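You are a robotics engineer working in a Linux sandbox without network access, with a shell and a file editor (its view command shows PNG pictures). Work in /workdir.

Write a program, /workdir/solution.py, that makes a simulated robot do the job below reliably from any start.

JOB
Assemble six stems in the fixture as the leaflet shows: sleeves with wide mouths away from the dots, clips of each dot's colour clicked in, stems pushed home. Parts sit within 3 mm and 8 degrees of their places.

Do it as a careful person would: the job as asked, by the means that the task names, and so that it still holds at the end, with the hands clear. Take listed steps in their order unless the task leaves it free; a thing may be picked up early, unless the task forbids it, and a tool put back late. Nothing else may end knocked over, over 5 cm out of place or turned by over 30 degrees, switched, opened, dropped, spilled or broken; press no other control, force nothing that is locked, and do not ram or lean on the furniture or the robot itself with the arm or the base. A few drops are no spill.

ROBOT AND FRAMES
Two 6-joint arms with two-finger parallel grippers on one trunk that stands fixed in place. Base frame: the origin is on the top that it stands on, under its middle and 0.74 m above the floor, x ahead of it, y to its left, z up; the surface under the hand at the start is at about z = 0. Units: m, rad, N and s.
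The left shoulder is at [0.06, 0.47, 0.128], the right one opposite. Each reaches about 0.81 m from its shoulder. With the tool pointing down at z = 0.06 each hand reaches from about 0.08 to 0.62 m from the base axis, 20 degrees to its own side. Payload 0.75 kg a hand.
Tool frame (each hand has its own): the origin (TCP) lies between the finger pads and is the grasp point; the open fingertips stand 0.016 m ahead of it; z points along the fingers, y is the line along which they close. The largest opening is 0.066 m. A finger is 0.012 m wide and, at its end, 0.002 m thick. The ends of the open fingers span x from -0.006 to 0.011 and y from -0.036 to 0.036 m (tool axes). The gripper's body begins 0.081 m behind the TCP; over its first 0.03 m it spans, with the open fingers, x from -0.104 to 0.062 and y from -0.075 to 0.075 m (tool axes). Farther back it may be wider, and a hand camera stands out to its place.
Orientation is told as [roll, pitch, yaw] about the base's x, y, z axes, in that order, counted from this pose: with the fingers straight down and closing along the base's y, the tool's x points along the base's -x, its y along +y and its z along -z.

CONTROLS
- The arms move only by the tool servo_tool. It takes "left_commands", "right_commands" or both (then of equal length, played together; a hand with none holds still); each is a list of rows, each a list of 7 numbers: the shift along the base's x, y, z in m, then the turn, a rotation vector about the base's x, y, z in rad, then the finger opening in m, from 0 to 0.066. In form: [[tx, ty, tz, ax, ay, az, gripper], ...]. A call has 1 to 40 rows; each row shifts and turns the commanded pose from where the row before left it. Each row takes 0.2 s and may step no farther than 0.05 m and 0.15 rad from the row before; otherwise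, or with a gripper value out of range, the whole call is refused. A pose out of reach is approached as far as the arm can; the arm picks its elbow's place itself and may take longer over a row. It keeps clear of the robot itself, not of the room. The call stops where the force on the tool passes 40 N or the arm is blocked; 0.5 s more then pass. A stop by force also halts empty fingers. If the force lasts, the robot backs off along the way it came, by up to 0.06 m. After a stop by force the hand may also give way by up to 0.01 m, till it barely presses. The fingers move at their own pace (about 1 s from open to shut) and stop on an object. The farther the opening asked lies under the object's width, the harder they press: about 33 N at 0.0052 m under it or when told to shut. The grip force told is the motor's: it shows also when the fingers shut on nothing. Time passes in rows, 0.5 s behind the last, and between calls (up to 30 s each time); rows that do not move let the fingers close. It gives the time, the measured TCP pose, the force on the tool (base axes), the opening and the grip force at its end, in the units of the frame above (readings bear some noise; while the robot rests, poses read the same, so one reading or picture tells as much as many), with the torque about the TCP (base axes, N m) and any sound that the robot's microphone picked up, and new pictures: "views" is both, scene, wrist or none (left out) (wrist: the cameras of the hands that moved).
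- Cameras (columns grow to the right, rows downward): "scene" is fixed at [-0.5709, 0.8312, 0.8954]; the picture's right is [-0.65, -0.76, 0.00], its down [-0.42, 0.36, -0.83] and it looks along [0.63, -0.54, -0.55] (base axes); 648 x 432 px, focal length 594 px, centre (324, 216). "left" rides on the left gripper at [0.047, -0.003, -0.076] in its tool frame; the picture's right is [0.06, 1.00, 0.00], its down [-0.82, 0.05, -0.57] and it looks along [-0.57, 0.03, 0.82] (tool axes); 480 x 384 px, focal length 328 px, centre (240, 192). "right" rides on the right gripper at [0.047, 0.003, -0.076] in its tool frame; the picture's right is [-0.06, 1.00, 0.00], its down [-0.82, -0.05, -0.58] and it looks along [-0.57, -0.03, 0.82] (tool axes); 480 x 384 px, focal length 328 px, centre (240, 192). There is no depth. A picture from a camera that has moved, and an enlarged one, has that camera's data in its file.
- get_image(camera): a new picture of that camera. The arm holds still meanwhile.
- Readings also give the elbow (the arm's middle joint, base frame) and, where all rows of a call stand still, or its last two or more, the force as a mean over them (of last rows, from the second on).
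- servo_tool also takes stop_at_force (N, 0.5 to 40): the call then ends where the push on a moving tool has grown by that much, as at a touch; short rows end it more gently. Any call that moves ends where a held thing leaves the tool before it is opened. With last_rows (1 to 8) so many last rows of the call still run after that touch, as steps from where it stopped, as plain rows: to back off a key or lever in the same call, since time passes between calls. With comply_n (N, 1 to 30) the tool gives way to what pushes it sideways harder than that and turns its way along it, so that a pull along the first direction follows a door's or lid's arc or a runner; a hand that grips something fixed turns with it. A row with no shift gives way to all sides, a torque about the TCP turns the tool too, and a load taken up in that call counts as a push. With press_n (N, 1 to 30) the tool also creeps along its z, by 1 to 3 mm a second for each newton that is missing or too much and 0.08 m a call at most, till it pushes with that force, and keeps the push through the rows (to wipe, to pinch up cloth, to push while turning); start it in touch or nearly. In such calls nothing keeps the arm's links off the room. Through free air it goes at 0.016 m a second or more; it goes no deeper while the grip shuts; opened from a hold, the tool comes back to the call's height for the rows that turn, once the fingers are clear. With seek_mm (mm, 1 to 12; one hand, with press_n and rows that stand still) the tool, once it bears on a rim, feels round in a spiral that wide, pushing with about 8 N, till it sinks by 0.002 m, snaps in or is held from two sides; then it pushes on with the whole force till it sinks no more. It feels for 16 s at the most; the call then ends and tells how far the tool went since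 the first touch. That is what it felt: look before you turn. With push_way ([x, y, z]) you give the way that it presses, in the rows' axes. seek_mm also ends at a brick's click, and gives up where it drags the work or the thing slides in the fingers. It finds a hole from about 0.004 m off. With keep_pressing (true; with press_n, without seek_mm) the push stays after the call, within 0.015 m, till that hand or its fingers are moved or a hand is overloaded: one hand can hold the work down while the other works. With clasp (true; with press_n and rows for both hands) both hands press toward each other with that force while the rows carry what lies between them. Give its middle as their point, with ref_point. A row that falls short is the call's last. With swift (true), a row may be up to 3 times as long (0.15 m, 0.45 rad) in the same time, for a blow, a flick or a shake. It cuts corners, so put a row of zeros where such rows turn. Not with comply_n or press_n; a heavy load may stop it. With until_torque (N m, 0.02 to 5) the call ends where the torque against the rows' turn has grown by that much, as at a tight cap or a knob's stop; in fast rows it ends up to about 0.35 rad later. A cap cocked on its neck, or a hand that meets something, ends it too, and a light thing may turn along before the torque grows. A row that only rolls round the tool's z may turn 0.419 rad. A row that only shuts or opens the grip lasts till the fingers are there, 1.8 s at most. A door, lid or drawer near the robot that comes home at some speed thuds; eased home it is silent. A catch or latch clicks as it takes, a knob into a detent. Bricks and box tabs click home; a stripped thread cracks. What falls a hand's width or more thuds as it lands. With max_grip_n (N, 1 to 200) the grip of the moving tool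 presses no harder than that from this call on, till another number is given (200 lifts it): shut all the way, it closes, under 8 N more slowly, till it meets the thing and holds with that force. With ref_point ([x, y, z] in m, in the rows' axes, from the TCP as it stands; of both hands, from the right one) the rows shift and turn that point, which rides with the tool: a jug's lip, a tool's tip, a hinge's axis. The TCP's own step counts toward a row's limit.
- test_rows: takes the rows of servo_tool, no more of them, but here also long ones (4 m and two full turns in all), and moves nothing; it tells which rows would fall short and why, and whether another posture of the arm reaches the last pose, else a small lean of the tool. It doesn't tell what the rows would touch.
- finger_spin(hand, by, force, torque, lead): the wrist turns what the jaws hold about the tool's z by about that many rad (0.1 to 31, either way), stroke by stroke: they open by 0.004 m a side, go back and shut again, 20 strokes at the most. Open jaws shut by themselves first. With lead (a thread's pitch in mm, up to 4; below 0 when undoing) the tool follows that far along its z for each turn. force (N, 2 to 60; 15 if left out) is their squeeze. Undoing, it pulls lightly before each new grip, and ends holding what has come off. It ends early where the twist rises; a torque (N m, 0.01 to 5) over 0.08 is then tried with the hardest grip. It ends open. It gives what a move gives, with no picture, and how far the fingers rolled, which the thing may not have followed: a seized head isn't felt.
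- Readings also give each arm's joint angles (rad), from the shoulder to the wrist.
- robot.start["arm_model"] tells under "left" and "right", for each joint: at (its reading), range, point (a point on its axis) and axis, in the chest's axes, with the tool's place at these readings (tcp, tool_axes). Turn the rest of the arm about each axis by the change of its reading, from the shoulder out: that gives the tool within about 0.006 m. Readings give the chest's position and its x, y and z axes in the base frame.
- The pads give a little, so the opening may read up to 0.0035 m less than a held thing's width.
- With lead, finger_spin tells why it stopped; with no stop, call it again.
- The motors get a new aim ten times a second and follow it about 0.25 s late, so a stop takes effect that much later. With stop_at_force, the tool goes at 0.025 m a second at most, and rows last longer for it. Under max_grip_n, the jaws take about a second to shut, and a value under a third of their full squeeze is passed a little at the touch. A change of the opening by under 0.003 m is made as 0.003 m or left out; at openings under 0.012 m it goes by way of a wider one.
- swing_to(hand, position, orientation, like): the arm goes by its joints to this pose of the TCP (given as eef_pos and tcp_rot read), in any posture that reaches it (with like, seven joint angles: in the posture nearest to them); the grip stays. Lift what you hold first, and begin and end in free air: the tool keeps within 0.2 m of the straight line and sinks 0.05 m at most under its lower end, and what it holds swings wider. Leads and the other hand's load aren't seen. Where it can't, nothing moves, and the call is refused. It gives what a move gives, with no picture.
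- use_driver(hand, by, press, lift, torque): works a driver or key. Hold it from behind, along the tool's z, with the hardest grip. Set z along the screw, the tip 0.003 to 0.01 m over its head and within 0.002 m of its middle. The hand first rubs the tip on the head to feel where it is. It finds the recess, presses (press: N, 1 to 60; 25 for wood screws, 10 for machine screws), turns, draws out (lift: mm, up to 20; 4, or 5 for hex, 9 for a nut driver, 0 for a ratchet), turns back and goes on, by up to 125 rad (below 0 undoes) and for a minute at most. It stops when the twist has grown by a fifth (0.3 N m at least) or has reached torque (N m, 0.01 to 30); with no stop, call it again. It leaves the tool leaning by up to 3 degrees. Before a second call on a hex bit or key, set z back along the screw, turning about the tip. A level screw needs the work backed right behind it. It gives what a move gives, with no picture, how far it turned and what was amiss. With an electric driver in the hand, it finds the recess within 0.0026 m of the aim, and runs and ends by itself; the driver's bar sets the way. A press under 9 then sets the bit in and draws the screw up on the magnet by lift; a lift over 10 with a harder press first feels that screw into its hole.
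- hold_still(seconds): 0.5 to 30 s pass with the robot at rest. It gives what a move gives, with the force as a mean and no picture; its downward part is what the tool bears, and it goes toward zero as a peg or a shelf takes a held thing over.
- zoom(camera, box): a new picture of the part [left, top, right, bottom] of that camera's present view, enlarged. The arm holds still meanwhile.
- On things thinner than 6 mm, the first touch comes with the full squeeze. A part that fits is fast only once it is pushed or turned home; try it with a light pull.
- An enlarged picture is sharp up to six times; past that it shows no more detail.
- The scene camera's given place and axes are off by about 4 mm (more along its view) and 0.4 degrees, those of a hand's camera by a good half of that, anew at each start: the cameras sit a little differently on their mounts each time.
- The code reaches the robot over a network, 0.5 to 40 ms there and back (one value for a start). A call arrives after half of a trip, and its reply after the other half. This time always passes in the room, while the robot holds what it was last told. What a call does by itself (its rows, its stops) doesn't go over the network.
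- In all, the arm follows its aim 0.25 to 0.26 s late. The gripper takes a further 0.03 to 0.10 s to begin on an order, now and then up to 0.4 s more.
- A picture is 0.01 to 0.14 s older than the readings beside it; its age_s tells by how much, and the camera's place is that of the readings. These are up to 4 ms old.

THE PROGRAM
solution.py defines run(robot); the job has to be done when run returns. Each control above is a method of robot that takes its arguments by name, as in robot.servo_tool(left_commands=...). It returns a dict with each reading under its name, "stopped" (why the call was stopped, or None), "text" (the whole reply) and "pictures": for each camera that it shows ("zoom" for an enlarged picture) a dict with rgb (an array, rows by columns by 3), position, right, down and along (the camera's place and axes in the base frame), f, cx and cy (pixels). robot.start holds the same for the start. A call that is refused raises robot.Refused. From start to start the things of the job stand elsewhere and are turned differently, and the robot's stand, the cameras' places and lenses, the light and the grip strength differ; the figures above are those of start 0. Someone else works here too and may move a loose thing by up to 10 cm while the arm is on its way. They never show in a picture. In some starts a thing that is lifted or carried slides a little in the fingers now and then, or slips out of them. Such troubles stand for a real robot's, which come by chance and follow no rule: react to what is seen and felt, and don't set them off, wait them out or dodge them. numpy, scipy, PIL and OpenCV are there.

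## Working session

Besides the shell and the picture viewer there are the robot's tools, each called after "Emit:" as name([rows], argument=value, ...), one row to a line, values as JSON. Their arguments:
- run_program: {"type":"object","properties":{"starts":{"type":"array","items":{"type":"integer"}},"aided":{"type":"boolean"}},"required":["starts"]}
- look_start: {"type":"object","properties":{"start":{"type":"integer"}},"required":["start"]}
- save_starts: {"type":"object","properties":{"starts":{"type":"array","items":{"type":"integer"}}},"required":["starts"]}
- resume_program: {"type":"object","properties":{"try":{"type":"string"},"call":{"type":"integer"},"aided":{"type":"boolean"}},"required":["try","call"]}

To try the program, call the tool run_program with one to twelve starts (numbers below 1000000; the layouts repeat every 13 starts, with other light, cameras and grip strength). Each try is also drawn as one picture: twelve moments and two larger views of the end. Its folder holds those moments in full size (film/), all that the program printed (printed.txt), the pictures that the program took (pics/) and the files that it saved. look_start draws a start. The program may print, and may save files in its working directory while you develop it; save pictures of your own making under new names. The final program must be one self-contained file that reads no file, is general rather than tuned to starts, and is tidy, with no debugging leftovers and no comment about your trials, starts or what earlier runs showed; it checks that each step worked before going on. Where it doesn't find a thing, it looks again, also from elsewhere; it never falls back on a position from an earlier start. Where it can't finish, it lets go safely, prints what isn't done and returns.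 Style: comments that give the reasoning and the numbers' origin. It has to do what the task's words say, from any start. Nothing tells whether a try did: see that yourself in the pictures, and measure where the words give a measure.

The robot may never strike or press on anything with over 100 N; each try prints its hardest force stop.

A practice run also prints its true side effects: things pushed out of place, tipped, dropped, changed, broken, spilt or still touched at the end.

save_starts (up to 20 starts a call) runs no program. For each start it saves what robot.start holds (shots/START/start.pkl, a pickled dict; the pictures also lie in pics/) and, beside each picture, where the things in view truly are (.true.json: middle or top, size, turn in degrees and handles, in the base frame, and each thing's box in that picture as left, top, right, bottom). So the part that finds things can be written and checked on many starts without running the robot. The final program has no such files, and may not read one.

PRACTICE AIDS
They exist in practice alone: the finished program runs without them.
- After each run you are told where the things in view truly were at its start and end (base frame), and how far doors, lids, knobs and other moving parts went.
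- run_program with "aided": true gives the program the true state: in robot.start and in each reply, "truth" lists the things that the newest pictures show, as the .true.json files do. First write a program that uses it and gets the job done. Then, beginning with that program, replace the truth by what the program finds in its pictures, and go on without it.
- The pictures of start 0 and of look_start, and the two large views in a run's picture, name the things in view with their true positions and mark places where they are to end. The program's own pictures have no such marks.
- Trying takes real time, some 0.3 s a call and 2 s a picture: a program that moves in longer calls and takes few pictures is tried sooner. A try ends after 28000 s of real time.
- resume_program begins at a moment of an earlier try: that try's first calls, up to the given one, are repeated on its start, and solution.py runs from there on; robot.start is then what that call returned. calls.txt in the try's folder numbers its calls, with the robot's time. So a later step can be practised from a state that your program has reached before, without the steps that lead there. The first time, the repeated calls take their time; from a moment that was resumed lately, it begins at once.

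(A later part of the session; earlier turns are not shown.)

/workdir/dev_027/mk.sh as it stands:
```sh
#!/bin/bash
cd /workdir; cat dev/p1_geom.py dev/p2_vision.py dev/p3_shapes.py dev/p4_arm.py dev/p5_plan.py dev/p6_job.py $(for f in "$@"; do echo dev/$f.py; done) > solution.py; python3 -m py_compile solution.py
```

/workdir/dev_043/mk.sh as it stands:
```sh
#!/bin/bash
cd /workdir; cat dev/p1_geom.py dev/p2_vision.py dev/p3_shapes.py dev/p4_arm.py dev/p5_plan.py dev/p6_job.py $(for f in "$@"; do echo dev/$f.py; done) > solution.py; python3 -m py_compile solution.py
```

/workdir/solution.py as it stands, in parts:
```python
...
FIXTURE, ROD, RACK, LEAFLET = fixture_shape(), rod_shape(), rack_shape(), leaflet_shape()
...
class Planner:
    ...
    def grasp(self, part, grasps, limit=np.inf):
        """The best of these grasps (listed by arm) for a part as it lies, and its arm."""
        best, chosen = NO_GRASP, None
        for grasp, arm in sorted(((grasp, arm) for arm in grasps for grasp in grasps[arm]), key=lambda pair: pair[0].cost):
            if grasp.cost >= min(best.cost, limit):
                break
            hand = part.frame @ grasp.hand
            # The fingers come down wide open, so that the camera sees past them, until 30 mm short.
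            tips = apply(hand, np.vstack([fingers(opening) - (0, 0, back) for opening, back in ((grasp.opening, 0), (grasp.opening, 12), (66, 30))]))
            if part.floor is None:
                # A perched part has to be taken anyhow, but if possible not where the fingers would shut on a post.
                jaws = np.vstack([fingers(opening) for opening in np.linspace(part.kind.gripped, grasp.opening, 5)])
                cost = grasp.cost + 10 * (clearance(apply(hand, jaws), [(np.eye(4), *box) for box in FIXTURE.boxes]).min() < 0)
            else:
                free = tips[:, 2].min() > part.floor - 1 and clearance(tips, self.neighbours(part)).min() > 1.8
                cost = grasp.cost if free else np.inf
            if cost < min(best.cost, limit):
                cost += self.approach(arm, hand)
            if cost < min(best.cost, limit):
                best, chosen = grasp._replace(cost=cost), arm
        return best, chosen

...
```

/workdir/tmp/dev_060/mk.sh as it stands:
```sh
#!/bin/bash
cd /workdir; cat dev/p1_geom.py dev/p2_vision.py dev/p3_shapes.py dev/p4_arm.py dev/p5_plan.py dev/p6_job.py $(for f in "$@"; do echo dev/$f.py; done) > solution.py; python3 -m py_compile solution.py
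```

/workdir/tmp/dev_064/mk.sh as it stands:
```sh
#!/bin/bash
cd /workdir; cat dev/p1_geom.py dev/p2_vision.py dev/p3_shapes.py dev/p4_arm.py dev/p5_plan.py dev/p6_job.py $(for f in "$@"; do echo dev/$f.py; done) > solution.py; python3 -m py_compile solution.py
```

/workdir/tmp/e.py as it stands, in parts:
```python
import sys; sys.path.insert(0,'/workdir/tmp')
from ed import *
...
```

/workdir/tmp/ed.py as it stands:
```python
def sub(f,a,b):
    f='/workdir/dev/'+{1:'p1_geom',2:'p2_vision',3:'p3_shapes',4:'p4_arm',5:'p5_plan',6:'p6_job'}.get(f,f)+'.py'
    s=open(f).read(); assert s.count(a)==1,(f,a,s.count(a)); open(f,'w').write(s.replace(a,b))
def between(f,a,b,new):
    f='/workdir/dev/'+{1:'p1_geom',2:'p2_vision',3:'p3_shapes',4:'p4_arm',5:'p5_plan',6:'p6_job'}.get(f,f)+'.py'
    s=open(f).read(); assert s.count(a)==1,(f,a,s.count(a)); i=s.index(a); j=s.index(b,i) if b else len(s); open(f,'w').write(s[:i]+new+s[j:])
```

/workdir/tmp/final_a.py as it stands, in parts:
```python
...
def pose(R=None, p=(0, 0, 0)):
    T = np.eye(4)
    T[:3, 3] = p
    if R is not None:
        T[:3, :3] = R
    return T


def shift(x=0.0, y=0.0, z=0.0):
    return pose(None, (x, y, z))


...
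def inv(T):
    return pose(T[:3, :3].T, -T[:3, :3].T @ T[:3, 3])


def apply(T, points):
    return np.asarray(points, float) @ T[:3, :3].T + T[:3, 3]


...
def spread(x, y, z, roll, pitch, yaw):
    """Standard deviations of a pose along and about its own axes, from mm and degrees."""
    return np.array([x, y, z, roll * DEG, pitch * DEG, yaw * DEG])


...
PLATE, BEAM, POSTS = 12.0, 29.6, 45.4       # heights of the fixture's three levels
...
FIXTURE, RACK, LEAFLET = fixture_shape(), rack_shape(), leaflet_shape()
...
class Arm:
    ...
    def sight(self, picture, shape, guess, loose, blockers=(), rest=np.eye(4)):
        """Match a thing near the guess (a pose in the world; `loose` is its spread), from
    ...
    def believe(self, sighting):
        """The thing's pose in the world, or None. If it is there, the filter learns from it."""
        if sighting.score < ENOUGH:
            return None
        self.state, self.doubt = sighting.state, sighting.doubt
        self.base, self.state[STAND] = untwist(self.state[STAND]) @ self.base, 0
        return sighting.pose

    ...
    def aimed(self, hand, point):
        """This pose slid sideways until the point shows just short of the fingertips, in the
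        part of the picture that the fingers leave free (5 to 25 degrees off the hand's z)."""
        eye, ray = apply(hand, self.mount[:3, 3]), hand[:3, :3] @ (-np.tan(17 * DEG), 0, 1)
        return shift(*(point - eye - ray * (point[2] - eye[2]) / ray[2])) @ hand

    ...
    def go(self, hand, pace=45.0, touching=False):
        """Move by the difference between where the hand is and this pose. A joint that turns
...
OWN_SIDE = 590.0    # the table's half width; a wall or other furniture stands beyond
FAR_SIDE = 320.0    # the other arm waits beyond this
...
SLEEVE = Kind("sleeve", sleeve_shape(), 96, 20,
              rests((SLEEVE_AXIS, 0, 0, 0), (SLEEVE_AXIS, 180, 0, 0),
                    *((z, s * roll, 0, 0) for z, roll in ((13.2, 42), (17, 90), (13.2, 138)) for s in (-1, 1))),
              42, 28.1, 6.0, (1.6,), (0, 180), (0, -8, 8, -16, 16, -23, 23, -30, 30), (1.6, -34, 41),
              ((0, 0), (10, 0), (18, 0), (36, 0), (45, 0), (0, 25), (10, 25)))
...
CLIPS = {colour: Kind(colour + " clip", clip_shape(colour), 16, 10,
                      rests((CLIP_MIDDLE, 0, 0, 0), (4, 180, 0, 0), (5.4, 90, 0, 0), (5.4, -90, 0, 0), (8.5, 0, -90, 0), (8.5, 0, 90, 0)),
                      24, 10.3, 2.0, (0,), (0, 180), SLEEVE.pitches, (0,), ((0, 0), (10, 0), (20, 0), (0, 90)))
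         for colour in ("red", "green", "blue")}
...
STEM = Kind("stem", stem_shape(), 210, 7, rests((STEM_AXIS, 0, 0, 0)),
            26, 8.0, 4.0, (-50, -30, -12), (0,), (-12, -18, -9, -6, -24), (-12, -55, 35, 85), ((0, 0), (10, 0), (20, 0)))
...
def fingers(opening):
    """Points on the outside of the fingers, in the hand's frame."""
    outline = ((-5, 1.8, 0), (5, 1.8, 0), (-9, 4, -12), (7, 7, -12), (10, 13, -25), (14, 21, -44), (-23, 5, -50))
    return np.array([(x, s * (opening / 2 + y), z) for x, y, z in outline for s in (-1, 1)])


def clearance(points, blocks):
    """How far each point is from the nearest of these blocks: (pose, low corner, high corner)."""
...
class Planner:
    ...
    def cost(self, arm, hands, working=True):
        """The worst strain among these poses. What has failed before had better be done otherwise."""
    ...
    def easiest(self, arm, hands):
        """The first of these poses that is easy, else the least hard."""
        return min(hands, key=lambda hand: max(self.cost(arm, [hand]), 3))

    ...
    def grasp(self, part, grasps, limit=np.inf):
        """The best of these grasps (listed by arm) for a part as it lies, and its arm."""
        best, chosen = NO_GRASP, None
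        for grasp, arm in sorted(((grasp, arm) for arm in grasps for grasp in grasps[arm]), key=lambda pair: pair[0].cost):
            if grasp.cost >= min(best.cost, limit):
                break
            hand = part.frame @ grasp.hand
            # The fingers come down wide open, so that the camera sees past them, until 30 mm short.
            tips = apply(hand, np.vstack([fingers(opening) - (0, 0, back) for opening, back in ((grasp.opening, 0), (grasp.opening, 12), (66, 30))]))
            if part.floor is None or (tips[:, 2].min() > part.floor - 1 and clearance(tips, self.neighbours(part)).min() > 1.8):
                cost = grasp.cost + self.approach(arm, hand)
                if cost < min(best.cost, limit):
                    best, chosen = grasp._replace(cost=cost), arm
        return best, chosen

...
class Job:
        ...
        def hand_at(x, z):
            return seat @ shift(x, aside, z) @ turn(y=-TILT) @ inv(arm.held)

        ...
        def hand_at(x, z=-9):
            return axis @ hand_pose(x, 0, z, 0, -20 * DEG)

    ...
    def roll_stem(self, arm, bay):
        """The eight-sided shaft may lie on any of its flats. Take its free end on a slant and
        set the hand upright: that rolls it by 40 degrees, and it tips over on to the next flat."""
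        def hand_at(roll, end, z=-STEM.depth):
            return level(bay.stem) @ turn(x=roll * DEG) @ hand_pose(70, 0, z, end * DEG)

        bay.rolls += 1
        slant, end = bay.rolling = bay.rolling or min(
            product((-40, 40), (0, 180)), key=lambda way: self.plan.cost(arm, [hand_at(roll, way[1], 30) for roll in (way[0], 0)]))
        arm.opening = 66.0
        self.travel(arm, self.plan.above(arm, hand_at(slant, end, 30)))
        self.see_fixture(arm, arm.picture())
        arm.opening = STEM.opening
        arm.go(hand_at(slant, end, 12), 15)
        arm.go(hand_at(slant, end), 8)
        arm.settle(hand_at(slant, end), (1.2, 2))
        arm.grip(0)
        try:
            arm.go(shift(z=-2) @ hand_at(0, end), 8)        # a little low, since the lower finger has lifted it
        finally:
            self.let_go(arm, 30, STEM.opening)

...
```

```bash
cd /workdir; awk 'length>130 {print FILENAME":"FNR": "length": "$0}' dev/p[1-6]_*.py
```

```text
dev/p2_vision.py:64: 133:         inner, outer = (cv2.fillPoly(np.zeros_like(self.free), [np.int32(np.round(middle + scale * (hull - middle)))], 1) & self.free
dev/p5_plan.py:42: 138:                       rests((CLIP_MIDDLE, 0, 0, 0), (4, 180, 0, 0), (5.4, 90, 0, 0), (5.4, -90, 0, 0), (8.5, 0, -90, 0), (8.5, 0, 90, 0)),
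dev/p5_plan.py:162: 134:         hands = [turn(z=end * DEG) @ hand_pose(pitch=pitch * DEG) @ shift(z=-1.2) for end in range(0, 360, 90) for pitch in (-52, 38)]
dev/p5_plan.py:179: 133:         self.columns = [((x, 0), radius, top) for x, radius, top in ((-10, 50, 65), (-10, 34, 135), (-25, 30, 250), (-70, 50, 2000))]
dev/p5_plan.py:188: 131:         gaps = [OWN_SIDE - outwards, FAR_SIDE + outwards, clearance(points, self.room + (self.bench + self.rack if bench else []))]
dev/p5_plan.py:268: 149:             tips = apply(hand, np.vstack([fingers(opening) - (0, 0, back) for opening, back in ((grasp.opening, 0), (grasp.opening, 12), (66, 30))]))
dev/p6_job.py:57: 134:         return [(kind.shape, place) for kind, place in ((SLEEVE, self.sleeve), (CLIPS.get(self.colour), self.clip), (STEM, self.stem))
dev/p6_job.py:113: 135:         things = [(shape, place) for bay in self.bays if abs(bay.x - x) < reach for shape, place in bay.contents() if place is not but]
dev/p6_job.py:183: 135:         blockers = self.blockers(arm, part.pose[0, 3]) + [(FIXTURE, np.eye(4))] if part.floor is None and part.shape is not ROD else []
dev/p6_job.py:223: 134:         dots = [(shift(bay.x, DOT_Y), (-10, -10, 0), (10, 10, PLATE)) for bay in self.bays if bay.colour in (None, kind.shape.colour)]
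dev/p6_job.py:319: 133:         self.plan.bench = [(np.eye(4), (-150, -100, -20), (150, 68, PLATE - 0.5)), (np.eye(4), (-141, -58, 0), (141, 58, POSTS + 2))]
dev/p6_job.py:342: 131:             urgency = 200 * (part.floor is None) + 100 * (not part.upright) + 50 * part.handled + 30 * (abs(part.pose[1, 3]) < 170)
dev/p6_job.py:361: 140:         tilts = (0.3, 0.5, 0.3) if part.floor is not None else {"sleeve": (2, 8, 4), "stem": (15, 0.5, 10)}.get(part.kind.name, (0.3, 8, 8))
dev/p6_job.py:371: 137:                 place = arm.believe(arm.sight(picture, part.shape, part.frame, spread(2, 2, *tilts, 2), (), inv(part.frame) @ part.pose))
dev/p6_job.py:496: 137:         arm.go(self.plan.easiest(arm, [arm.aimed(hand, point), hand, shift(*(arm.base[:3, 1] * np.sign(arm.pivots[0, 1]) * 40)) @ hand]))
dev/p6_job.py:703: 131:             product((-40, 40), (0, 180)), key=lambda way: self.plan.cost(arm, [hand_at(roll, way[1], 30) for roll in (way[0], 0)]))
```

```bash
cd /workdir; cp -r dev tmp/dev_075; python3 - <<'E'
import sys; sys.path.insert(0,'/workdir/tmp')
from ed import *
sub(2,'''        inner, outer = (cv2.fillPoly(np.zeros_like(self.free), [np.int32(np.round(middle + scale * (hull - middle)))], 1) & self.free
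                        for scale in (1, 2))
''','''        outlines = (np.int32(np.round(middle + scale * (hull - middle))) for scale in (1, 2))
        inner, outer = (cv2.fillPoly(np.zeros_like(self.free), [outline], 1) & self.free for outline in outlines)
''')
sub(5,'''(5.4, 90, 0, 0), (5.4, -90, 0, 0), (8.5, 0, -90, 0)''','''(5.4, 90, 0, 0), (5.4, -90, 0, 0),
                            (8.5, 0, -90, 0)''')
sub(5,'''@ shift(z=-1.2) for end in range(0, 360, 90)''','''@ shift(z=-1.2)
                 for end in range(0, 360, 90)''')
sub(5,'''[((x, 0), radius, top) for x, radius, top in ((-10''','''[((x, 0), radius, top)
                        for x, radius, top in ((-10''')
sub(5,'''        gaps = [OWN_SIDE - outwards, FAR_SIDE + outwards, clearance(points, self.room + (self.bench + self.rack if bench else []))]
''','''        blocks = self.room + (self.bench + self.rack if bench else [])
        gaps = [OWN_SIDE - outwards, FAR_SIDE + outwards, clearance(points, blocks)]
''')
sub(5,'''            # The fingers come down wide open, so that the camera sees past them, until 30 mm short.
            tips = apply(hand, np.vstack([fingers(opening) - (0, 0, back) for opening, back in ((grasp.opening, 0), (grasp.opening, 12), (66, 30))]))
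''','')
sub(5,'''            else:
                free = tips''','''            else:
                # The fingers come down wide open, so that the camera sees past them, until 30 mm short.
                stages = (grasp.opening, 0), (grasp.opening, 12), (66, 30)
                tips = apply(hand, np.vstack([fingers(opening) - (0, 0, back) for opening, back in stages]))
                free = tips''')
sub(6,'''        return [(kind.shape, place) for kind, place in ((SLEEVE, self.sleeve), (CLIPS.get(self.colour), self.clip), (STEM, self.stem))
                if place is not None]
''','''        parts = (SLEEVE, self.sleeve), (CLIPS.get(self.colour), self.clip), (STEM, self.stem)
        return [(kind.shape, place) for kind, place in parts if place is not None]
''')
sub(6,'''if abs(bay.x - x) < reach for shape, place''','''if abs(bay.x - x) < reach
                  for shape, place''')
sub(6,'''        blockers = self.blockers(arm, part.pose[0, 3]) + [(FIXTURE, np.eye(4))] if part.floor is None and part.shape is not ROD else []
''','''        nestled = part.floor is None and part.shape is not ROD
        blockers = self.blockers(arm, part.pose[0, 3]) + [(FIXTURE, np.eye(4))] if nestled else []
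''')
sub(6,'''(10, 10, PLATE)) for bay in self.bays''','''(10, 10, PLATE))
                for bay in self.bays''')
sub(6,'''(150, 68, PLATE - 0.5)), (np.eye(4)''','''(150, 68, PLATE - 0.5)),
                           (np.eye(4)''')
sub(6,'''            urgency = 200 * (part.floor is None) + 100 * (not part.upright) + 50 * part.handled + 30 * (abs(part.pose[1, 3]) < 170)
''','''            close = abs(part.pose[1, 3]) < 170
            urgency = 200 * (part.floor is None) + 100 * (not part.upright) + 50 * part.handled + 30 * close
''')
sub(6,'''        tilts = (0.3, 0.5, 0.3) if part.floor is not None else {"sleeve": (2, 8, 4), "stem": (15, 0.5, 10)}.get(part.kind.name, (0.3, 8, 8))
''','''        perched = {"sleeve": (2, 8, 4), "stem": (15, 0.5, 10)}.get(part.kind.name, (0.3, 8, 8))
        tilts = perched if part.floor is None else (0.3, 0.5, 0.3)
''')
sub(6,'''                place = arm.believe(arm.sight(picture, part.shape, part.frame, spread(2, 2, *tilts, 2), (), inv(part.frame) @ part.pose))
''','''                lie = inv(part.frame) @ part.pose
                place = arm.believe(arm.sight(picture, part.shape, part.frame, spread(2, 2, *tilts, 2), (), lie))
''')
sub(6,'''        arm.go(self.plan.easiest(arm, [arm.aimed(hand, point), hand, shift(*(arm.base[:3, 1] * np.sign(arm.pivots[0, 1]) * 40)) @ hand]))
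''','''        nearer = shift(*(arm.base[:3, 1] * np.sign(arm.pivots[0, 1]) * 40)) @ hand
        arm.go(self.plan.easiest(arm, [arm.aimed(hand, point), hand, nearer]))
''')
sub(6,'''        slant, end = bay.rolling = bay.rolling or min(
            product((-40, 40), (0, 180)), key=lambda way: self.plan.cost(arm, [hand_at(roll, way[1], 30) for roll in (way[0], 0)]))
''','''        ways = product((-40, 40), (0, 180))
        slant, end = bay.rolling = bay.rolling or min(
            ways, key=lambda way: self.plan.cost(arm, [hand_at(roll, way[1], 30) for roll in (way[0], 0)]))
''')
E
dev/mk.sh; awk 'length>130' solution.py | wc -l; diff <(cat tmp/dev_075/p[1-6]_*.py) solution.py | grep '^>' | cut -c1-140; cp solution.py tmp/final_a.py; md5sum solution.py
```

```text
0
>         outlines = (np.int32(np.round(middle + scale * (hull - middle))) for scale in (1, 2))
>         inner, outer = (cv2.fillPoly(np.zeros_like(self.free), [outline], 1) & self.free for outline in outlines)
>                       rests((CLIP_MIDDLE, 0, 0, 0), (4, 180, 0, 0), (5.4, 90, 0, 0), (5.4, -90, 0, 0),
>                             (8.5, 0, -90, 0), (8.5, 0, 90, 0)),
>         hands = [turn(z=end * DEG) @ hand_pose(pitch=pitch * DEG) @ shift(z=-1.2)
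>                  for end in range(0, 360, 90) for pitch in (-52, 38)]
>         self.columns = [((x, 0), radius, top)
>                         for x, radius, top in ((-10, 50, 65), (-10, 34, 135), (-25, 30, 250), (-70, 50, 2000))]
>         blocks = self.room + (self.bench + self.rack if bench else [])
>         gaps = [OWN_SIDE - outwards, FAR_SIDE + outwards, clearance(points, blocks)]
>                 # The fingers come down wide open, so that the camera sees past them, until 30 mm short.
>                 stages = (grasp.opening, 0), (grasp.opening, 12), (66, 30)
>                 tips = apply(hand, np.vstack([fingers(opening) - (0, 0, back) for opening, back in stages]))
>         parts = (SLEEVE, self.sleeve), (CLIPS.get(self.colour), self.clip), (STEM, self.stem)
>         return [(kind.shape, place) for kind, place in parts if place is not None]
>         things = [(shape, place) for bay in self.bays if abs(bay.x - x) < reach
>                   for shape, place in bay.contents() if place is not but]
>         nestled = part.floor is None and part.shape is not ROD
>         blockers = self.blockers(arm, part.pose[0, 3]) + [(FIXTURE, np.eye(4))] if nestled else []
>         dots = [(shift(bay.x, DOT_Y), (-10, -10, 0), (10, 10, PLATE))
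>                 for bay in self.bays if bay.colour in (None, kind.shape.colour)]
>         self.plan.bench = [(np.eye(4), (-150, -100, -20), (150, 68, PLATE - 0.5)),
>                            (np.eye(4), (-141, -58, 0), (141, 58, POSTS + 2))]
>             close = abs(part.pose[1, 3]) < 170
>             urgency = 200 * (part.floor is None) + 100 * (not part.upright) + 50 * part.handled + 30 * close
>         perched = {"sleeve": (2, 8, 4), "stem": (15, 0.5, 10)}.get(part.kind.name, (0.3, 8, 8))
>         tilts = perched if part.floor is None else (0.3, 0.5, 0.3)
>                 lie = inv(part.frame) @ part.pose
>                 place = arm.believe(arm.sight(picture, part.shape, part.frame, spread(2, 2, *tilts, 2), (), lie))
>         nearer = shift(*(arm.base[:3, 1] * np.sign(arm.pivots[0, 1]) * 40)) @ hand
>         arm.go(self.plan.easiest(arm, [arm.aimed(hand, point), hand, nearer]))
>         ways = product((-40, 40), (0, 180))
>             ways, key=lambda way: self.plan.cost(arm, [hand_at(roll, way[1], 30) for roll in (way[0], 0)]))
c7bde8a8be086edbe39aa334130206aa  solution.py
```

Emit:
run_program(starts=[300,301,302,303,304,305,306,307,308,309,310,311])

```text
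start 300: the program ran to its end; ended at 1227 s after 837 calls; force stops 0; side effects: none; picture: runs/076_start300/film.png
truly, at the start (base frame, m): large grey sleeve middle [0.074, -0.227, 0.013], turned -80.0 degrees; thick orange stem middle [0.154, 0.187, 0.006], turned 85.0 degrees; large grey sleeve middle [0.488, -0.247, 0.013], turned 178.0 degrees; thick orange stem middle [0.256, 0.204, 0.006], turned -73.0 degrees; large grey sleeve middle [0.309, -0.311, 0.013], turned 91.0 degrees; thick orange stem middle [0.324, 0.31, 0.006], turned -88.0 degrees; large grey sleeve middle [0.451, -0.364, 0.013], turned -81.0 degrees; thick orange stem middle [0.371, 0.349, 0.006], turned -86.0 degrees; large grey sleeve middle [0.455, -0.139, 0.013], turned -10.0 degrees; thick orange stem middle [0.42, 0.225, 0.006], turned -92.0 degrees; large grey sleeve middle [0.246, -0.498, 0.013], turned -120.0 degrees; thick orange stem middle [0.598, 0.342, 0.006], turned -114.0 degrees; red clip middle [0.242, -0.184, 0.02], turned -92.0 degrees; green clip middle [0.236, -0.335, 0.02], turned -92.0 degrees; blue clip middle [0.237, -0.297, 0.02], turned -92.0 degrees; red clip middle [0.24, -0.222, 0.02], turned -92.0 degrees
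truly, at the end (base frame, m): large grey sleeve middle [0.485, 0.001, 0.043], turned -90.0 degrees; thick orange stem middle [0.246, -0.031, 0.04], turned -90.0 degrees; large grey sleeve middle [0.341, 0.001, 0.043], turned -90.0 degrees; thick orange stem middle [0.293, -0.031, 0.04], turned -90.0 degrees; large grey sleeve middle [0.438, 0.001, 0.043], turned -90.0 degrees; thick orange stem middle [0.438, -0.031, 0.04], turned -90.0 degrees; large grey sleeve middle [0.389, 0.001, 0.043], turned -90.0 degrees; thick orange stem middle [0.389, -0.031, 0.04], turned -90.0 degrees; large grey sleeve middle [0.246, 0.001, 0.043], turned -90.0 degrees; thick orange stem middle [0.341, -0.031, 0.04], turned -90.0 degrees; large grey sleeve middle [0.293, 0.001, 0.043], turned -90.0 degrees; thick orange stem middle [0.486, -0.031, 0.04], turned -90.0 degrees; red clip middle [0.485, -0.002, 0.055], turned -91.0 degrees; blue clip middle [0.389, -0.002, 0.055], turned -90.0 degrees; green clip middle [0.341, -0.002, 0.055], turned -92.0 degrees; blue clip middle [0.293, -0.002, 0.055], turned -88.0 degrees
Bay 3: the sleeve has turned in the fingers.
All six stems are assembled.

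start 301: the program ran to its end; ended at 1676 s after 956 calls; force stops 0; side effects: none; picture: runs/076_start301/film.png
truly, at the start (base frame, m): large grey sleeve middle [0.073, -0.16, 0.013], turned 55.0 degrees; thick orange stem middle [0.043, 0.183, 0.006], turned -173.0 degrees; large grey sleeve middle [0.438, -0.38, 0.013], turned 99.0 degrees; thick orange stem middle [0.231, 0.299, 0.006], turned -88.0 degrees; large grey sleeve middle [0.361, -0.236, 0.013], turned 166.0 degrees; thick orange stem middle [0.272, 0.311, 0.006], turned -92.0 degrees; large grey sleeve middle [0.269, -0.23, 0.013], turned -86.0 degrees; thick orange stem middle [0.335, 0.272, 0.006], turned -91.0 degrees; large grey sleeve middle [0.3, -0.131, 0.013], turned 11.0 degrees; thick orange stem middle [0.174, 0.379, 0.006], turned -92.0 degrees; large grey sleeve middle [0.307, -0.378, 0.013], turned 96.0 degrees; thick orange stem middle [0.519, 0.357, 0.006], turned 52.0 degrees; clip board middle [0.207, -0.294, 0.008], turned -91.0 degrees; cordless inspection lamp middle [0.051, 0.739, 0.238], turned -145.0 degrees
truly, at the end (base frame, m): large grey sleeve middle [0.243, 0.001, 0.043], turned -90.0 degrees; thick orange stem middle [0.195, -0.031, 0.04], turned -90.0 degrees; large grey sleeve middle [0.339, 0.002, 0.043], turned -90.0 degrees; thick orange stem middle [0.243, -0.031, 0.04], turned -90.0 degrees; large grey sleeve middle [0.434, 0.002, 0.043], turned -90.0 degrees; thick orange stem middle [0.293, -0.001, 0.042], turned -91.0 degrees; large grey sleeve middle [0.387, 0.002, 0.043], turned -90.0 degrees; thick orange stem middle [0.335, 0.272, 0.006], turned -91.0 degrees; large grey sleeve middle [0.195, 0.001, 0.043],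 turned -90.0 degrees; thick orange stem middle [0.174, 0.379, 0.006], turned -92.0 degrees; large grey sleeve middle [0.29, -0.088, 0.051], turned -92.0 degrees; thick orange stem middle [0.519, 0.357, 0.006], turned 52.0 degrees; red clip middle [0.195, -0.002, 0.055], turned -90.0 degrees; blue clip middle [0.339, -0.001, 0.055], turned -90.0 degrees; blue clip middle [0.243, -0.002, 0.055], turned -90.0 degrees; green clip middle [0.29, -0.09, 0.063], turned -89.0 degrees
Bay 1: the stem is stuck.
Bay 3: the stem is stuck.
Bay 3: the stem is stuck.
Bay 3: the sleeve does not sit in its cradle.
Bay 3: no sleeve is to be found.
Giving up: bay 3 can't be finished.
Not done: bay 1 (last check), bay 2 (last check), bay 3 (sleeve, stem, last check), bay 4 (stem, last check), bay 5 (stem, last check), bay 6 (stem, last check).

start 302: the program ran to its end; ended at 1382 s after 901 calls; force stops 0; side effects: none; picture: runs/076_start302/film.png
truly, at the start (base frame, m): large grey sleeve middle [0.507, -0.415, 0.013], turned -106.0 degrees; thick orange stem middle [0.267, 0.216, 0.006], turned -79.0 degrees; large grey sleeve middle [0.285, -0.46, 0.013], turned 99.0 degrees; thick orange stem middle [0.106, 0.294, 0.006], turned -112.0 degrees; large grey sleeve middle [0.368, -0.251, 0.013], turned -110.0 degrees; thick orange stem middle [0.325, 0.276, 0.006], turned -88.0 degrees; large grey sleeve middle [0.409, -0.4, 0.013], turned -53.0 degrees; thick orange stem middle [0.38, 0.224, 0.006], turned -85.0 degrees; large grey sleeve middle [0.638, -0.296, 0.013], turned -16.0 degrees; thick orange stem middle [0.447, 0.331, 0.006], turned -94.0 degrees; large grey sleeve middle [0.444, -0.265, 0.013], turned -91.0 degrees; thick orange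 stem middle [0.64, 0.337, 0.006], turned -54.0 degrees; clip board middle [0.147, -0.288, 0.008], turned -70.0 degrees; cordless inspection lamp middle [0.101, 0.739, 0.238], turned -145.0 degrees
truly, at the end (base frame, m): large grey sleeve middle [0.294, 0.001, 0.043], turned -90.0 degrees; thick orange stem middle [0.246, -0.031, 0.04], turned -90.0 degrees; large grey sleeve middle [0.245, 0.001, 0.043], turned -90.0 degrees; thick orange stem middle [0.484, -0.032, 0.04], turned -90.0 degrees; large grey sleeve middle [0.389, 0.001, 0.043], turned -90.0 degrees; thick orange stem middle [0.294, -0.031, 0.04], turned -90.0 degrees; large grey sleeve middle [0.341, 0.001, 0.043], turned -90.0 degrees; thick orange stem middle [0.341, -0.031, 0.04], turned -90.0 degrees; large grey sleeve middle [0.485, 0.001, 0.043], turned -90.0 degrees; thick orange stem middle [0.391, -0.032, 0.04], turned -90.0 degrees; large grey sleeve middle [0.438, 0.001, 0.043], turned -90.0 degrees; thick orange stem middle [0.438, -0.032, 0.04], turned -90.0 degrees; red clip middle [0.245, -0.002, 0.055], turned -91.0 degrees; blue clip middle [0.294, -0.002, 0.055], turned -89.0 degrees; red clip middle [0.485, -0.002, 0.055], turned -89.0 degrees; clip board middle [0.147, -0.289, 0.008], turned -70.0 degrees
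All six stems are assembled.

start 303: the program ran to its end; ended at 1152 s after 785 calls; force stops 0; side effects: none; picture: runs/076_start303/film.png
truly, at the start (base frame, m): large grey sleeve middle [0.272, -0.191, 0.013], turned -84.0 degrees; thick orange stem middle [0.206, 0.293, 0.006], turned -91.0 degrees; large grey sleeve middle [0.0, -0.272, 0.013], turned 98.0 degrees; thick orange stem middle [0.245, 0.304, 0.006], turned -90.0 degrees; large grey sleeve middle [0.494, -0.407, 0.013], turned 162.0 degrees; thick orange stem middle [0.097, 0.195, 0.006], turned 129.0 degrees; large grey sleeve middle [0.405, -0.497, 0.013], turned -14.0 degrees; thick orange stem middle [0.312, 0.252, 0.006], turned -93.0 degrees; large grey sleeve middle [0.389, -0.231, 0.013], turned -32.0 degrees; thick orange stem middle [0.374, 0.32, 0.006], turned -95.0 degrees; large grey sleeve middle [0.294, -0.335, 0.013], turned 179.0 degrees; thick orange stem middle [0.483, 0.374, 0.006], turned 114.0 degrees; red clip middle [0.183, -0.178, 0.02], turned -93.0 degrees; red clip middle [0.181, -0.216, 0.02], turned -93.0 degrees; clip board middle [0.178, -0.273, 0.008], turned -93.0 degrees; cordless inspection lamp middle [0.051, 0.739, 0.238], turned -145.0 degrees
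truly, at the end (base frame, m): large grey sleeve middle [0.388, 0.001, 0.043], turned -90.0 degrees; thick orange stem middle [0.435, -0.032, 0.04], turned -90.0 degrees; large grey sleeve middle [0.435, 0.001, 0.043], turned -90.0 degrees; thick orange stem middle [0.196, -0.031, 0.04], turned -90.0 degrees; large grey sleeve middle [0.291, 0.001, 0.043], turned -90.0 degrees; thick orange stem middle [0.243, -0.031, 0.04], turned -90.0 degrees; large grey sleeve middle [0.243, 0.001, 0.043], turned -90.0 degrees; thick orange stem middle [0.388, -0.031, 0.04], turned -90.0 degrees; large grey sleeve middle [0.34, 0.001, 0.043], turned -90.0 degrees; thick orange stem middle [0.34, -0.031, 0.04], turned -90.0 degrees; large grey sleeve middle [0.195, 0.001, 0.043], turned -90.0 degrees; thick orange stem middle [0.292, -0.031, 0.04], turned -90.0 degrees; red clip middle [0.435, -0.002, 0.055], turned -90.0 degrees; blue clip middle [0.34, -0.002, 0.055], turned -92.0 degrees; green clip middle [0.388, -0.002, 0.055], turned -90.0 degrees; blue clip middle [0.243, -0.002, 0.055], turned -91.0 degrees
All six stems are assembled.

start 304: the program ran to its end; ended at 1090 s after 764 calls; force stops 0; side effects: none; picture: runs/076_start304/film.png
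truly, at the start (base frame, m): large grey sleeve middle [0.366, -0.23, 0.013], turned -104.0 degrees; thick orange stem middle [0.153, 0.221, 0.006], turned -61.0 degrees; large grey sleeve middle [0.311, -0.489, 0.013], turned 24.0 degrees; thick orange stem middle [0.271, 0.249, 0.006], turned -100.0 degrees; large grey sleeve middle [0.263, -0.361, 0.013], turned 73.0 degrees; thick orange stem middle [0.551, 0.349, 0.006], turned 43.0 degrees; large grey sleeve middle [0.333, -0.357, 0.013], turned -93.0 degrees; thick orange stem middle [0.335, 0.223, 0.006], turned -96.0 degrees; large grey sleeve middle [0.458, -0.407, 0.013], turned 95.0 degrees; thick orange stem middle [0.391, 0.304, 0.006], turned -87.0 degrees; large grey sleeve middle [0.497, -0.279, 0.013], turned 176.0 degrees; thick orange stem middle [0.43, 0.306, 0.006], turned -90.0 degrees; red clip middle [0.187, -0.164, 0.02], turned -100.0 degrees; clip board middle [0.17, -0.258, 0.008], turned -100.0 degrees; cordless inspection lamp middle [0.051, 0.739, 0.238], turned -145.0 degrees
truly, at the end (base frame, m): large grey sleeve middle [0.436, 0.001, 0.043], turned -90.0 degrees; thick orange stem middle [0.436, -0.032, 0.04], turned -90.0 degrees; large grey sleeve middle [0.291, 0.001, 0.043], turned -90.0 degrees; thick orange stem middle [0.194, -0.031, 0.04], turned -90.0 degrees; large grey sleeve middle [0.243, 0.001, 0.043], turned -90.0 degrees; thick orange stem middle [0.241, -0.031, 0.04], turned -90.0 degrees; large grey sleeve middle [0.34, 0.001, 0.043], turned -90.0 degrees; thick orange stem middle [0.388, -0.031, 0.04], turned -90.0 degrees; large grey sleeve middle [0.387, 0.001, 0.043], turned -90.0 degrees; thick orange stem middle [0.34, -0.031, 0.04], turned -90.0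 degrees; large grey sleeve middle [0.195, 0.001, 0.043], turned -90.0 degrees; thick orange stem middle [0.29, -0.031, 0.04], turned -90.0 degrees; red clip middle [0.195, -0.002, 0.055], turned -90.0 degrees; blue clip middle [0.34, -0.002, 0.055], turned -91.0 degrees; blue clip middle [0.243, -0.002, 0.055], turned -90.0 degrees; green clip middle [0.291, -0.002, 0.055], turned -90.0 degrees
All six stems are assembled.

start 305: the program ran to its end; ended at 1216 s after 812 calls; force stops 0; side effects: none; picture: runs/076_start305/film.png
truly, at the start (base frame, m): large grey sleeve middle [0.097, -0.259, 0.013], turned -104.0 degrees; thick orange stem middle [0.121, 0.318, 0.006], turned -147.0 degrees; large grey sleeve middle [0.241, -0.484, 0.013], turned 41.0 degrees; thick orange stem middle [0.143, 0.177, 0.006], turned 8.0 degrees; large grey sleeve middle [0.084, -0.012, 0.013], turned -95.0 degrees; thick orange stem middle [0.29, 0.297, 0.006], turned -91.0 degrees; large grey sleeve middle [0.327, -0.377, 0.013], turned 5.0 degrees; thick orange stem middle [0.34, 0.246, 0.006], turned -83.0 degrees; large grey sleeve middle [0.6, -0.349, 0.013], turned 52.0 degrees; thick orange stem middle [0.385, 0.297, 0.006], turned -89.0 degrees; large grey sleeve middle [0.419, -0.268, 0.013], turned 85.0 degrees; thick orange stem middle [0.453, 0.243, 0.006], turned -90.0 degrees; clip board middle [0.215, -0.249, 0.008], turned -88.0 degrees
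truly, at the end (base frame, m): large grey sleeve middle [0.436, 0.001, 0.043], turned -90.0 degrees; thick orange stem middle [0.436, -0.031, 0.04], turned -90.0 degrees; large grey sleeve middle [0.292, 0.001, 0.043], turned -90.0 degrees; thick orange stem middle [0.388, -0.032, 0.04], turned -90.0 degrees; large grey sleeve middle [0.196, 0.001, 0.043], turned -90.0 degrees; thick orange stem middle [0.195, -0.031, 0.04], turned -90.0 degrees; large grey sleeve middle [0.387, 0.001, 0.043], turned -90.0 degrees; thick orange stem middle [0.339, -0.031, 0.04], turned -90.0 degrees; large grey sleeve middle [0.244, 0.001, 0.043], turned -90.0 degrees; thick orange stem middle [0.291, -0.031, 0.04], turned -90.0 degrees; large grey sleeve middle [0.339, 0.001, 0.043], turned -90.0 degrees; thick orange stem middle [0.243, -0.031, 0.04], turned -90.0 degrees; red clip middle [0.196, -0.002, 0.055], turned -91.0 degrees; blue clip middle [0.339, -0.002, 0.055], turned -90.0 degrees; green clip middle [0.387, -0.002, 0.055], turned -91.0 degrees; blue clip middle [0.244, -0.002, 0.055], turned -89.0 degrees
All six stems are assembled.

start 306: the program ran to its end; ended at 1178 s after 824 calls; force stops 0; side effects: none; picture: runs/076_start306/film.png
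truly, at the start (base frame, m): large grey sleeve middle [0.34, -0.191, 0.013], turned -87.0 degrees; thick orange stem middle [0.214, 0.333, 0.006], turned -96.0 degrees; large grey sleeve middle [0.303, -0.414, 0.013], turned 54.0 degrees; thick orange stem middle [0.147, 0.191, 0.006], turned -97.0 degrees; large grey sleeve middle [0.426, -0.428, 0.013], turned 1.0 degrees; thick orange stem middle [0.291, 0.358, 0.006], turned -86.0 degrees; large grey sleeve middle [-0.004, -0.236, 0.013], turned 74.0 degrees; thick orange stem middle [0.34, 0.399, 0.006], turned -94.0 degrees; large grey sleeve middle [0.432, -0.166, 0.013], turned -64.0 degrees; thick orange stem middle [0.385, 0.297, 0.006], turned -89.0 degrees; large grey sleeve middle [0.473, -0.281, 0.013], turned -168.0 degrees; thick orange stem middle [0.489, 0.413, 0.006], turned -91.0 degrees; clip board middle [0.201, -0.3, 0.008], turned -96.0 degrees; cordless inspection lamp middle [0.05, 0.739, 0.238], turned -145.0 degrees
truly, at the end (base frame, m): large grey sleeve middle [0.388, 0.001, 0.043], turned -90.0 degrees; thick orange stem middle [0.434, -0.031, 0.04], turned -90.0 degrees; large grey sleeve middle [0.29, 0.001, 0.043], turned -90.0 degrees; thick orange stem middle [0.196, -0.031, 0.04], turned -90.0 degrees; large grey sleeve middle [0.244, 0.001, 0.043], turned -90.0 degrees; thick orange stem middle [0.34, -0.031, 0.04], turned -90.0 degrees; large grey sleeve middle [0.435, 0.001, 0.043], turned -90.0 degrees; thick orange stem middle [0.388, -0.031, 0.04], turned -90.0 degrees; large grey sleeve middle [0.195, 0.001, 0.043], turned -90.0 degrees; thick orange stem middle [0.29, -0.031, 0.04], turned -90.0 degrees; large grey sleeve middle [0.34, 0.001, 0.043], turned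 -90.0 degrees; thick orange stem middle [0.244, -0.031, 0.04], turned -90.0 degrees; red clip middle [0.435, -0.002, 0.055], turned -91.0 degrees; blue clip middle [0.244, -0.002, 0.055], turned -91.0 degrees; red clip middle [0.195, -0.002, 0.055], turned -90.0 degrees; clip board middle [0.201, -0.3, 0.008], turned -96.0 degrees
Bay 1: the sleeve does not sit in its cradle.
Bay 3: the left arm did not get there.
All six stems are assembled.

start 307: the program ran to its end; ended at 1163 s after 769 calls; force stops 0; side effects: none; picture: runs/076_start307/film.png
truly, at the start (base frame, m): large grey sleeve middle [0.124, -0.053, 0.013], turned -92.0 degrees; thick orange stem middle [0.063, 0.258, 0.006], turned 161.0 degrees; large grey sleeve middle [0.513, -0.408, 0.013], turned 169.0 degrees; thick orange stem middle [0.483, 0.341, 0.006], turned 94.0 degrees; large grey sleeve middle [0.233, -0.137, 0.013], turned 1.0 degrees; thick orange stem middle [0.258, 0.307, 0.006], turned 86.0 degrees; large grey sleeve middle [0.412, -0.297, 0.013], turned -10.0 degrees; thick orange stem middle [0.352, 0.381, 0.006], turned -80.0 degrees; large grey sleeve middle [0.365, -0.173, 0.013], turned 132.0 degrees; thick orange stem middle [0.242, 0.121, 0.006], turned -167.0 degrees; large grey sleeve middle [-0.014, -0.213, 0.013], turned -111.0 degrees; thick orange stem middle [0.421, 0.288, 0.006], turned -90.0 degrees; clip board middle [0.211, -0.293, 0.008], turned -87.0 degrees; cordless inspection lamp middle [0.051, 0.739, 0.238], turned -145.0 degrees
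truly, at the end (base frame, m): large grey sleeve middle [0.243, 0.001, 0.043], turned -90.0 degrees; thick orange stem middle [0.293, -0.031, 0.04], turned -90.0 degrees; large grey sleeve middle [0.34, 0.001, 0.043], turned -90.0 degrees; thick orange stem middle [0.243, -0.031, 0.04], turned -90.0 degrees; large grey sleeve middle [0.195, 0.001, 0.043], turned -90.0 degrees; thick orange stem middle [0.436, -0.031, 0.04], turned -90.0 degrees; large grey sleeve middle [0.292, 0.001, 0.043], turned -90.0 degrees; thick orange stem middle [0.387, -0.032, 0.04], turned -90.0 degrees; large grey sleeve middle [0.388, 0.001, 0.043], turned -90.0 degrees; thick orange stem middle [0.195, -0.031, 0.04], turned -90.0 degrees; large grey sleeve middle [0.435, 0.001, 0.043], turned -90.0 degrees; thick orange stem middle [0.34, -0.031, 0.04], turned -90.0 degrees; red clip middle [0.435, -0.002, 0.055], turned -94.0 degrees; green clip middle [0.292, -0.002, 0.055], turned -91.0 degrees; blue clip middle [0.243, -0.002, 0.055], turned -90.0 degrees; red clip middle [0.195, -0.002, 0.055], turned -90.0 degrees
All six stems are assembled.

start 308: the program ran to its end; ended at 1160 s after 763 calls; force stops 0; side effects: none; picture: runs/076_start308/film.png
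truly, at the start (base frame, m): large grey sleeve middle [0.327, -0.224, 0.013], turned -85.0 degrees; thick orange stem middle [0.268, 0.287, 0.006], turned -93.0 degrees; large grey sleeve middle [0.479, -0.308, 0.013], turned 93.0 degrees; thick orange stem middle [0.078, 0.176, 0.006], turned -110.0 degrees; large grey sleeve middle [0.433, -0.175, 0.013], turned 3.0 degrees; thick orange stem middle [0.338, 0.295, 0.006], turned -75.0 degrees; large grey sleeve middle [0.069, -0.139, 0.013], turned -172.0 degrees; thick orange stem middle [0.287, 0.117, 0.006], turned -169.0 degrees; large grey sleeve middle [0.581, -0.301, 0.013], turned -158.0 degrees; thick orange stem middle [0.457, 0.25, 0.006], turned -83.0 degrees; large grey sleeve middle [0.493, -0.45, 0.013], turned -60.0 degrees; thick orange stem middle [0.564, 0.396, 0.006], turned -67.0 degrees; red clip middle [0.255, -0.173, 0.02], turned -93.0 degrees; blue clip middle [0.251, -0.249, 0.02], turned -93.0 degrees; green clip middle [0.247, -0.325, 0.02], turned -93.0 degrees; blue clip middle [0.249, -0.287, 0.02], turned -93.0 degrees
truly, at the end (base frame, m): large grey sleeve middle [0.438, 0.001, 0.043], turned -90.0 degrees; thick orange stem middle [0.341, -0.031, 0.04], turned -90.0 degrees; large grey sleeve middle [0.292, 0.001, 0.043], turned -90.0 degrees; thick orange stem middle [0.292, -0.031, 0.04], turned -90.0 degrees; large grey sleeve middle [0.39, 0.001, 0.043], turned -90.0 degrees; thick orange stem middle [0.484, -0.031, 0.04], turned -90.0 degrees; large grey sleeve middle [0.485, 0.001, 0.043], turned -90.0 degrees; thick orange stem middle [0.245, -0.031, 0.04], turned -90.0 degrees; large grey sleeve middle [0.246, 0.001, 0.043], turned -90.0 degrees; thick orange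 stem middle [0.437, -0.031, 0.04], turned -90.0 degrees; large grey sleeve middle [0.342, 0.001, 0.043], turned -90.0 degrees; thick orange stem middle [0.39, -0.031, 0.04], turned -90.0 degrees; red clip middle [0.485, -0.002, 0.055], turned -92.0 degrees; blue clip middle [0.39, -0.002, 0.055], turned -90.0 degrees; green clip middle [0.342, -0.002, 0.055], turned -90.0 degrees; blue clip middle [0.292, -0.002, 0.055], turned -92.0 degrees
All six stems are assembled.

start 309: the program ran to its end; ended at 1192 s after 795 calls; force stops 0; side effects: none; picture: runs/076_start309/film.png
truly, at the start (base frame, m): large grey sleeve middle [0.437, -0.165, 0.013], turned 161.0 degrees; thick orange stem middle [0.165, 0.208, 0.006], turned -171.0 degrees; large grey sleeve middle [0.443, -0.481, 0.013], turned 164.0 degrees; thick orange stem middle [0.18, 0.32, 0.006], turned -170.0 degrees; large grey sleeve middle [0.577, -0.33, 0.013], turned 145.0 degrees; thick orange stem middle [0.352, 0.216, 0.006], turned -88.0 degrees; large grey sleeve middle [0.332, -0.372, 0.013], turned -23.0 degrees; thick orange stem middle [0.61, 0.337, 0.006], turned -61.0 degrees; large grey sleeve middle [0.378, -0.253, 0.013], turned -3.0 degrees; thick orange stem middle [0.425, 0.277, 0.006], turned -79.0 degrees; large grey sleeve middle [0.259, -0.463, 0.013], turned -7.0 degrees; thick orange stem middle [0.491, 0.27, 0.006], turned -87.0 degrees; clip board middle [0.171, -0.3, 0.008], turned -80.0 degrees
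truly, at the end (base frame, m): large grey sleeve middle [0.245, 0.001, 0.043], turned -90.0 degrees; thick orange stem middle [0.485, -0.032, 0.04], turned -90.0 degrees; large grey sleeve middle [0.294, 0.001, 0.043], turned -90.0 degrees; thick orange stem middle [0.244, -0.031, 0.04], turned -90.0 degrees; large grey sleeve middle [0.389, 0.001, 0.043], turned -90.0 degrees; thick orange stem middle [0.341, -0.031, 0.04], turned -90.0 degrees; large grey sleeve middle [0.485, 0.001, 0.043], turned -90.0 degrees; thick orange stem middle [0.438, -0.031, 0.04], turned -90.0 degrees; large grey sleeve middle [0.437, 0.001, 0.043], turned -90.0 degrees; thick orange stem middle [0.293, -0.031, 0.04], turned -90.0 degrees; large grey sleeve middle [0.341, 0.001, 0.043], turned -90.0 degrees; thick orange stem middle [0.39, -0.032, 0.04], turned -90.0 degrees; red clip middle [0.485, -0.002, 0.055], turned -91.0 degrees; blue clip middle [0.294, -0.002, 0.055], turned -90.0 degrees; green clip middle [0.341, -0.002, 0.055], turned -89.0 degrees; blue clip middle [0.389, -0.002, 0.055], turned -92.0 degrees
All six stems are assembled.

start 310: the program ran to its end; ended at 1183 s after 805 calls; force stops 0; side effects: none; picture: runs/076_start310/film.png
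truly, at the start (base frame, m): large grey sleeve middle [0.286, -0.317, 0.013], turned -89.0 degrees; thick orange stem middle [0.12, 0.106, 0.006], turned -109.0 degrees; large grey sleeve middle [0.424, -0.494, 0.013], turned 14.0 degrees; thick orange stem middle [0.139, 0.348, 0.006], turned -1.0 degrees; large grey sleeve middle [0.314, -0.17, 0.013], turned 106.0 degrees; thick orange stem middle [0.298, 0.337, 0.006], turned -89.0 degrees; large grey sleeve middle [0.412, -0.265, 0.013], turned -111.0 degrees; thick orange stem middle [0.376, 0.203, 0.006], turned -83.0 degrees; large grey sleeve middle [0.112, -0.124, 0.013], turned -170.0 degrees; thick orange stem middle [0.489, 0.347, 0.006], turned -96.0 degrees; large grey sleeve middle [0.538, -0.356, 0.013], turned -140.0 degrees; thick orange stem middle [0.439, 0.307, 0.006], turned -91.0 degrees; leaflet middle [0.578, -0.014, 0.133], turned -91.0 degrees; clip board middle [0.202, -0.318, 0.008], turned -89.0 degrees
truly, at the end (base frame, m): large grey sleeve middle [0.339, 0.001, 0.043], turned -90.0 degrees; thick orange stem middle [0.195, -0.031, 0.04], turned -90.0 degrees; large grey sleeve middle [0.291, 0.001, 0.043], turned -90.0 degrees; thick orange stem middle [0.436, -0.032, 0.04], turned -90.0 degrees; large grey sleeve middle [0.195, 0.001, 0.043], turned -90.0 degrees; thick orange stem middle [0.242, -0.031, 0.04], turned -90.0 degrees; large grey sleeve middle [0.436, 0.001, 0.043], turned -90.0 degrees; thick orange stem middle [0.29, -0.031, 0.04], turned -90.0 degrees; large grey sleeve middle [0.243, 0.001, 0.043], turned -90.0 degrees; thick orange stem middle [0.386, -0.031, 0.04], turned -90.0 degrees; large grey sleeve middle [0.386, 0.001, 0.043], turned -90.0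 degrees; thick orange stem middle [0.339, -0.031, 0.04], turned -90.0 degrees; red clip middle [0.436, -0.002, 0.055], turned -90.0 degrees; blue clip middle [0.339, -0.002, 0.055], turned -91.0 degrees; green clip middle [0.291, -0.002, 0.055], turned -90.0 degrees; blue clip middle [0.243, -0.002, 0.055], turned -92.0 degrees
All six stems are assembled.

start 311: the program ran to its end; ended at 1516 s after 1018 calls; force stops 0; side effects: none; picture: runs/076_start311/film.png
truly, at the start (base frame, m): large grey sleeve middle [0.16, 0.09, 0.013], turned 22.0 degrees; thick orange stem middle [0.232, 0.296, 0.006], turned -92.0 degrees; large grey sleeve middle [0.21, -0.442, 0.013], turned -69.0 degrees; thick orange stem middle [0.286, 0.333, 0.006], turned -87.0 degrees; large grey sleeve middle [0.442, -0.167, 0.013], turned 39.0 degrees; thick orange stem middle [0.131, 0.272, 0.006], turned -109.0 degrees; large grey sleeve middle [0.382, -0.389, 0.013], turned 80.0 degrees; thick orange stem middle [0.342, 0.347, 0.006], turned -94.0 degrees; large grey sleeve middle [0.515, -0.35, 0.013], turned 2.0 degrees; thick orange stem middle [0.419, 0.236, 0.006], turned -90.0 degrees; large grey sleeve middle [0.479, -0.439, 0.013], turned -148.0 degrees; thick orange stem middle [0.55, 0.423, 0.006], turned -7.0 degrees; cordless inspection lamp middle [0.101, 0.739, 0.238], turned -145.0 degrees; clip board middle [0.146, -0.231, 0.008], turned -73.0 degrees
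truly, at the end (base frame, m): large grey sleeve middle [0.245, 0.001, 0.043], turned -90.0 degrees; thick orange stem middle [0.245, -0.031, 0.04], turned -90.0 degrees; thick orange stem middle [0.293, -0.031, 0.04], turned -90.0 degrees; large grey sleeve middle [0.438, 0.001, 0.043], turned -90.0 degrees; thick orange stem middle [0.485, -0.032, 0.04], turned -90.0 degrees; large grey sleeve middle [0.39, 0.001, 0.043], turned -90.0 degrees; thick orange stem middle [0.438, -0.032, 0.04], turned -90.0 degrees; large grey sleeve middle [0.294, 0.001, 0.043], turned -90.0 degrees; thick orange stem middle [0.341, -0.031, 0.04], turned -90.0 degrees; large grey sleeve middle [0.342, 0.001, 0.043], turned -90.0 degrees; thick orange stem middle [0.39, -0.032, 0.04], turned -90.0 degrees; red clip middle [0.245, -0.002, 0.055], turned -90.0 degrees; blue clip middle [0.294, -0.002, 0.055], turned -89.0 degrees; red clip middle [0.485, -0.002, 0.055], turned -88.0 degrees; clip board middle [0.146, -0.231, 0.008], turned -73.0 degrees; cordless inspection lamp middle [0.101, 0.739, 0.238], turned -145.0 degrees
Bay 1: the sleeve is caught on the posts.
Bay 1: the sleeve is caught on the posts.
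Bay 1: the sleeve is caught on the posts.
Bay 1: the sleeve is caught on the posts.
Bay 1: the sleeve is caught on the posts.
Bay 2: the sleeve does not sit in its cradle.
Bay 5: the sleeve does not sit in its cradle.
Bay 6: the sleeve does not sit in its cradle.
All six stems are assembled.
```

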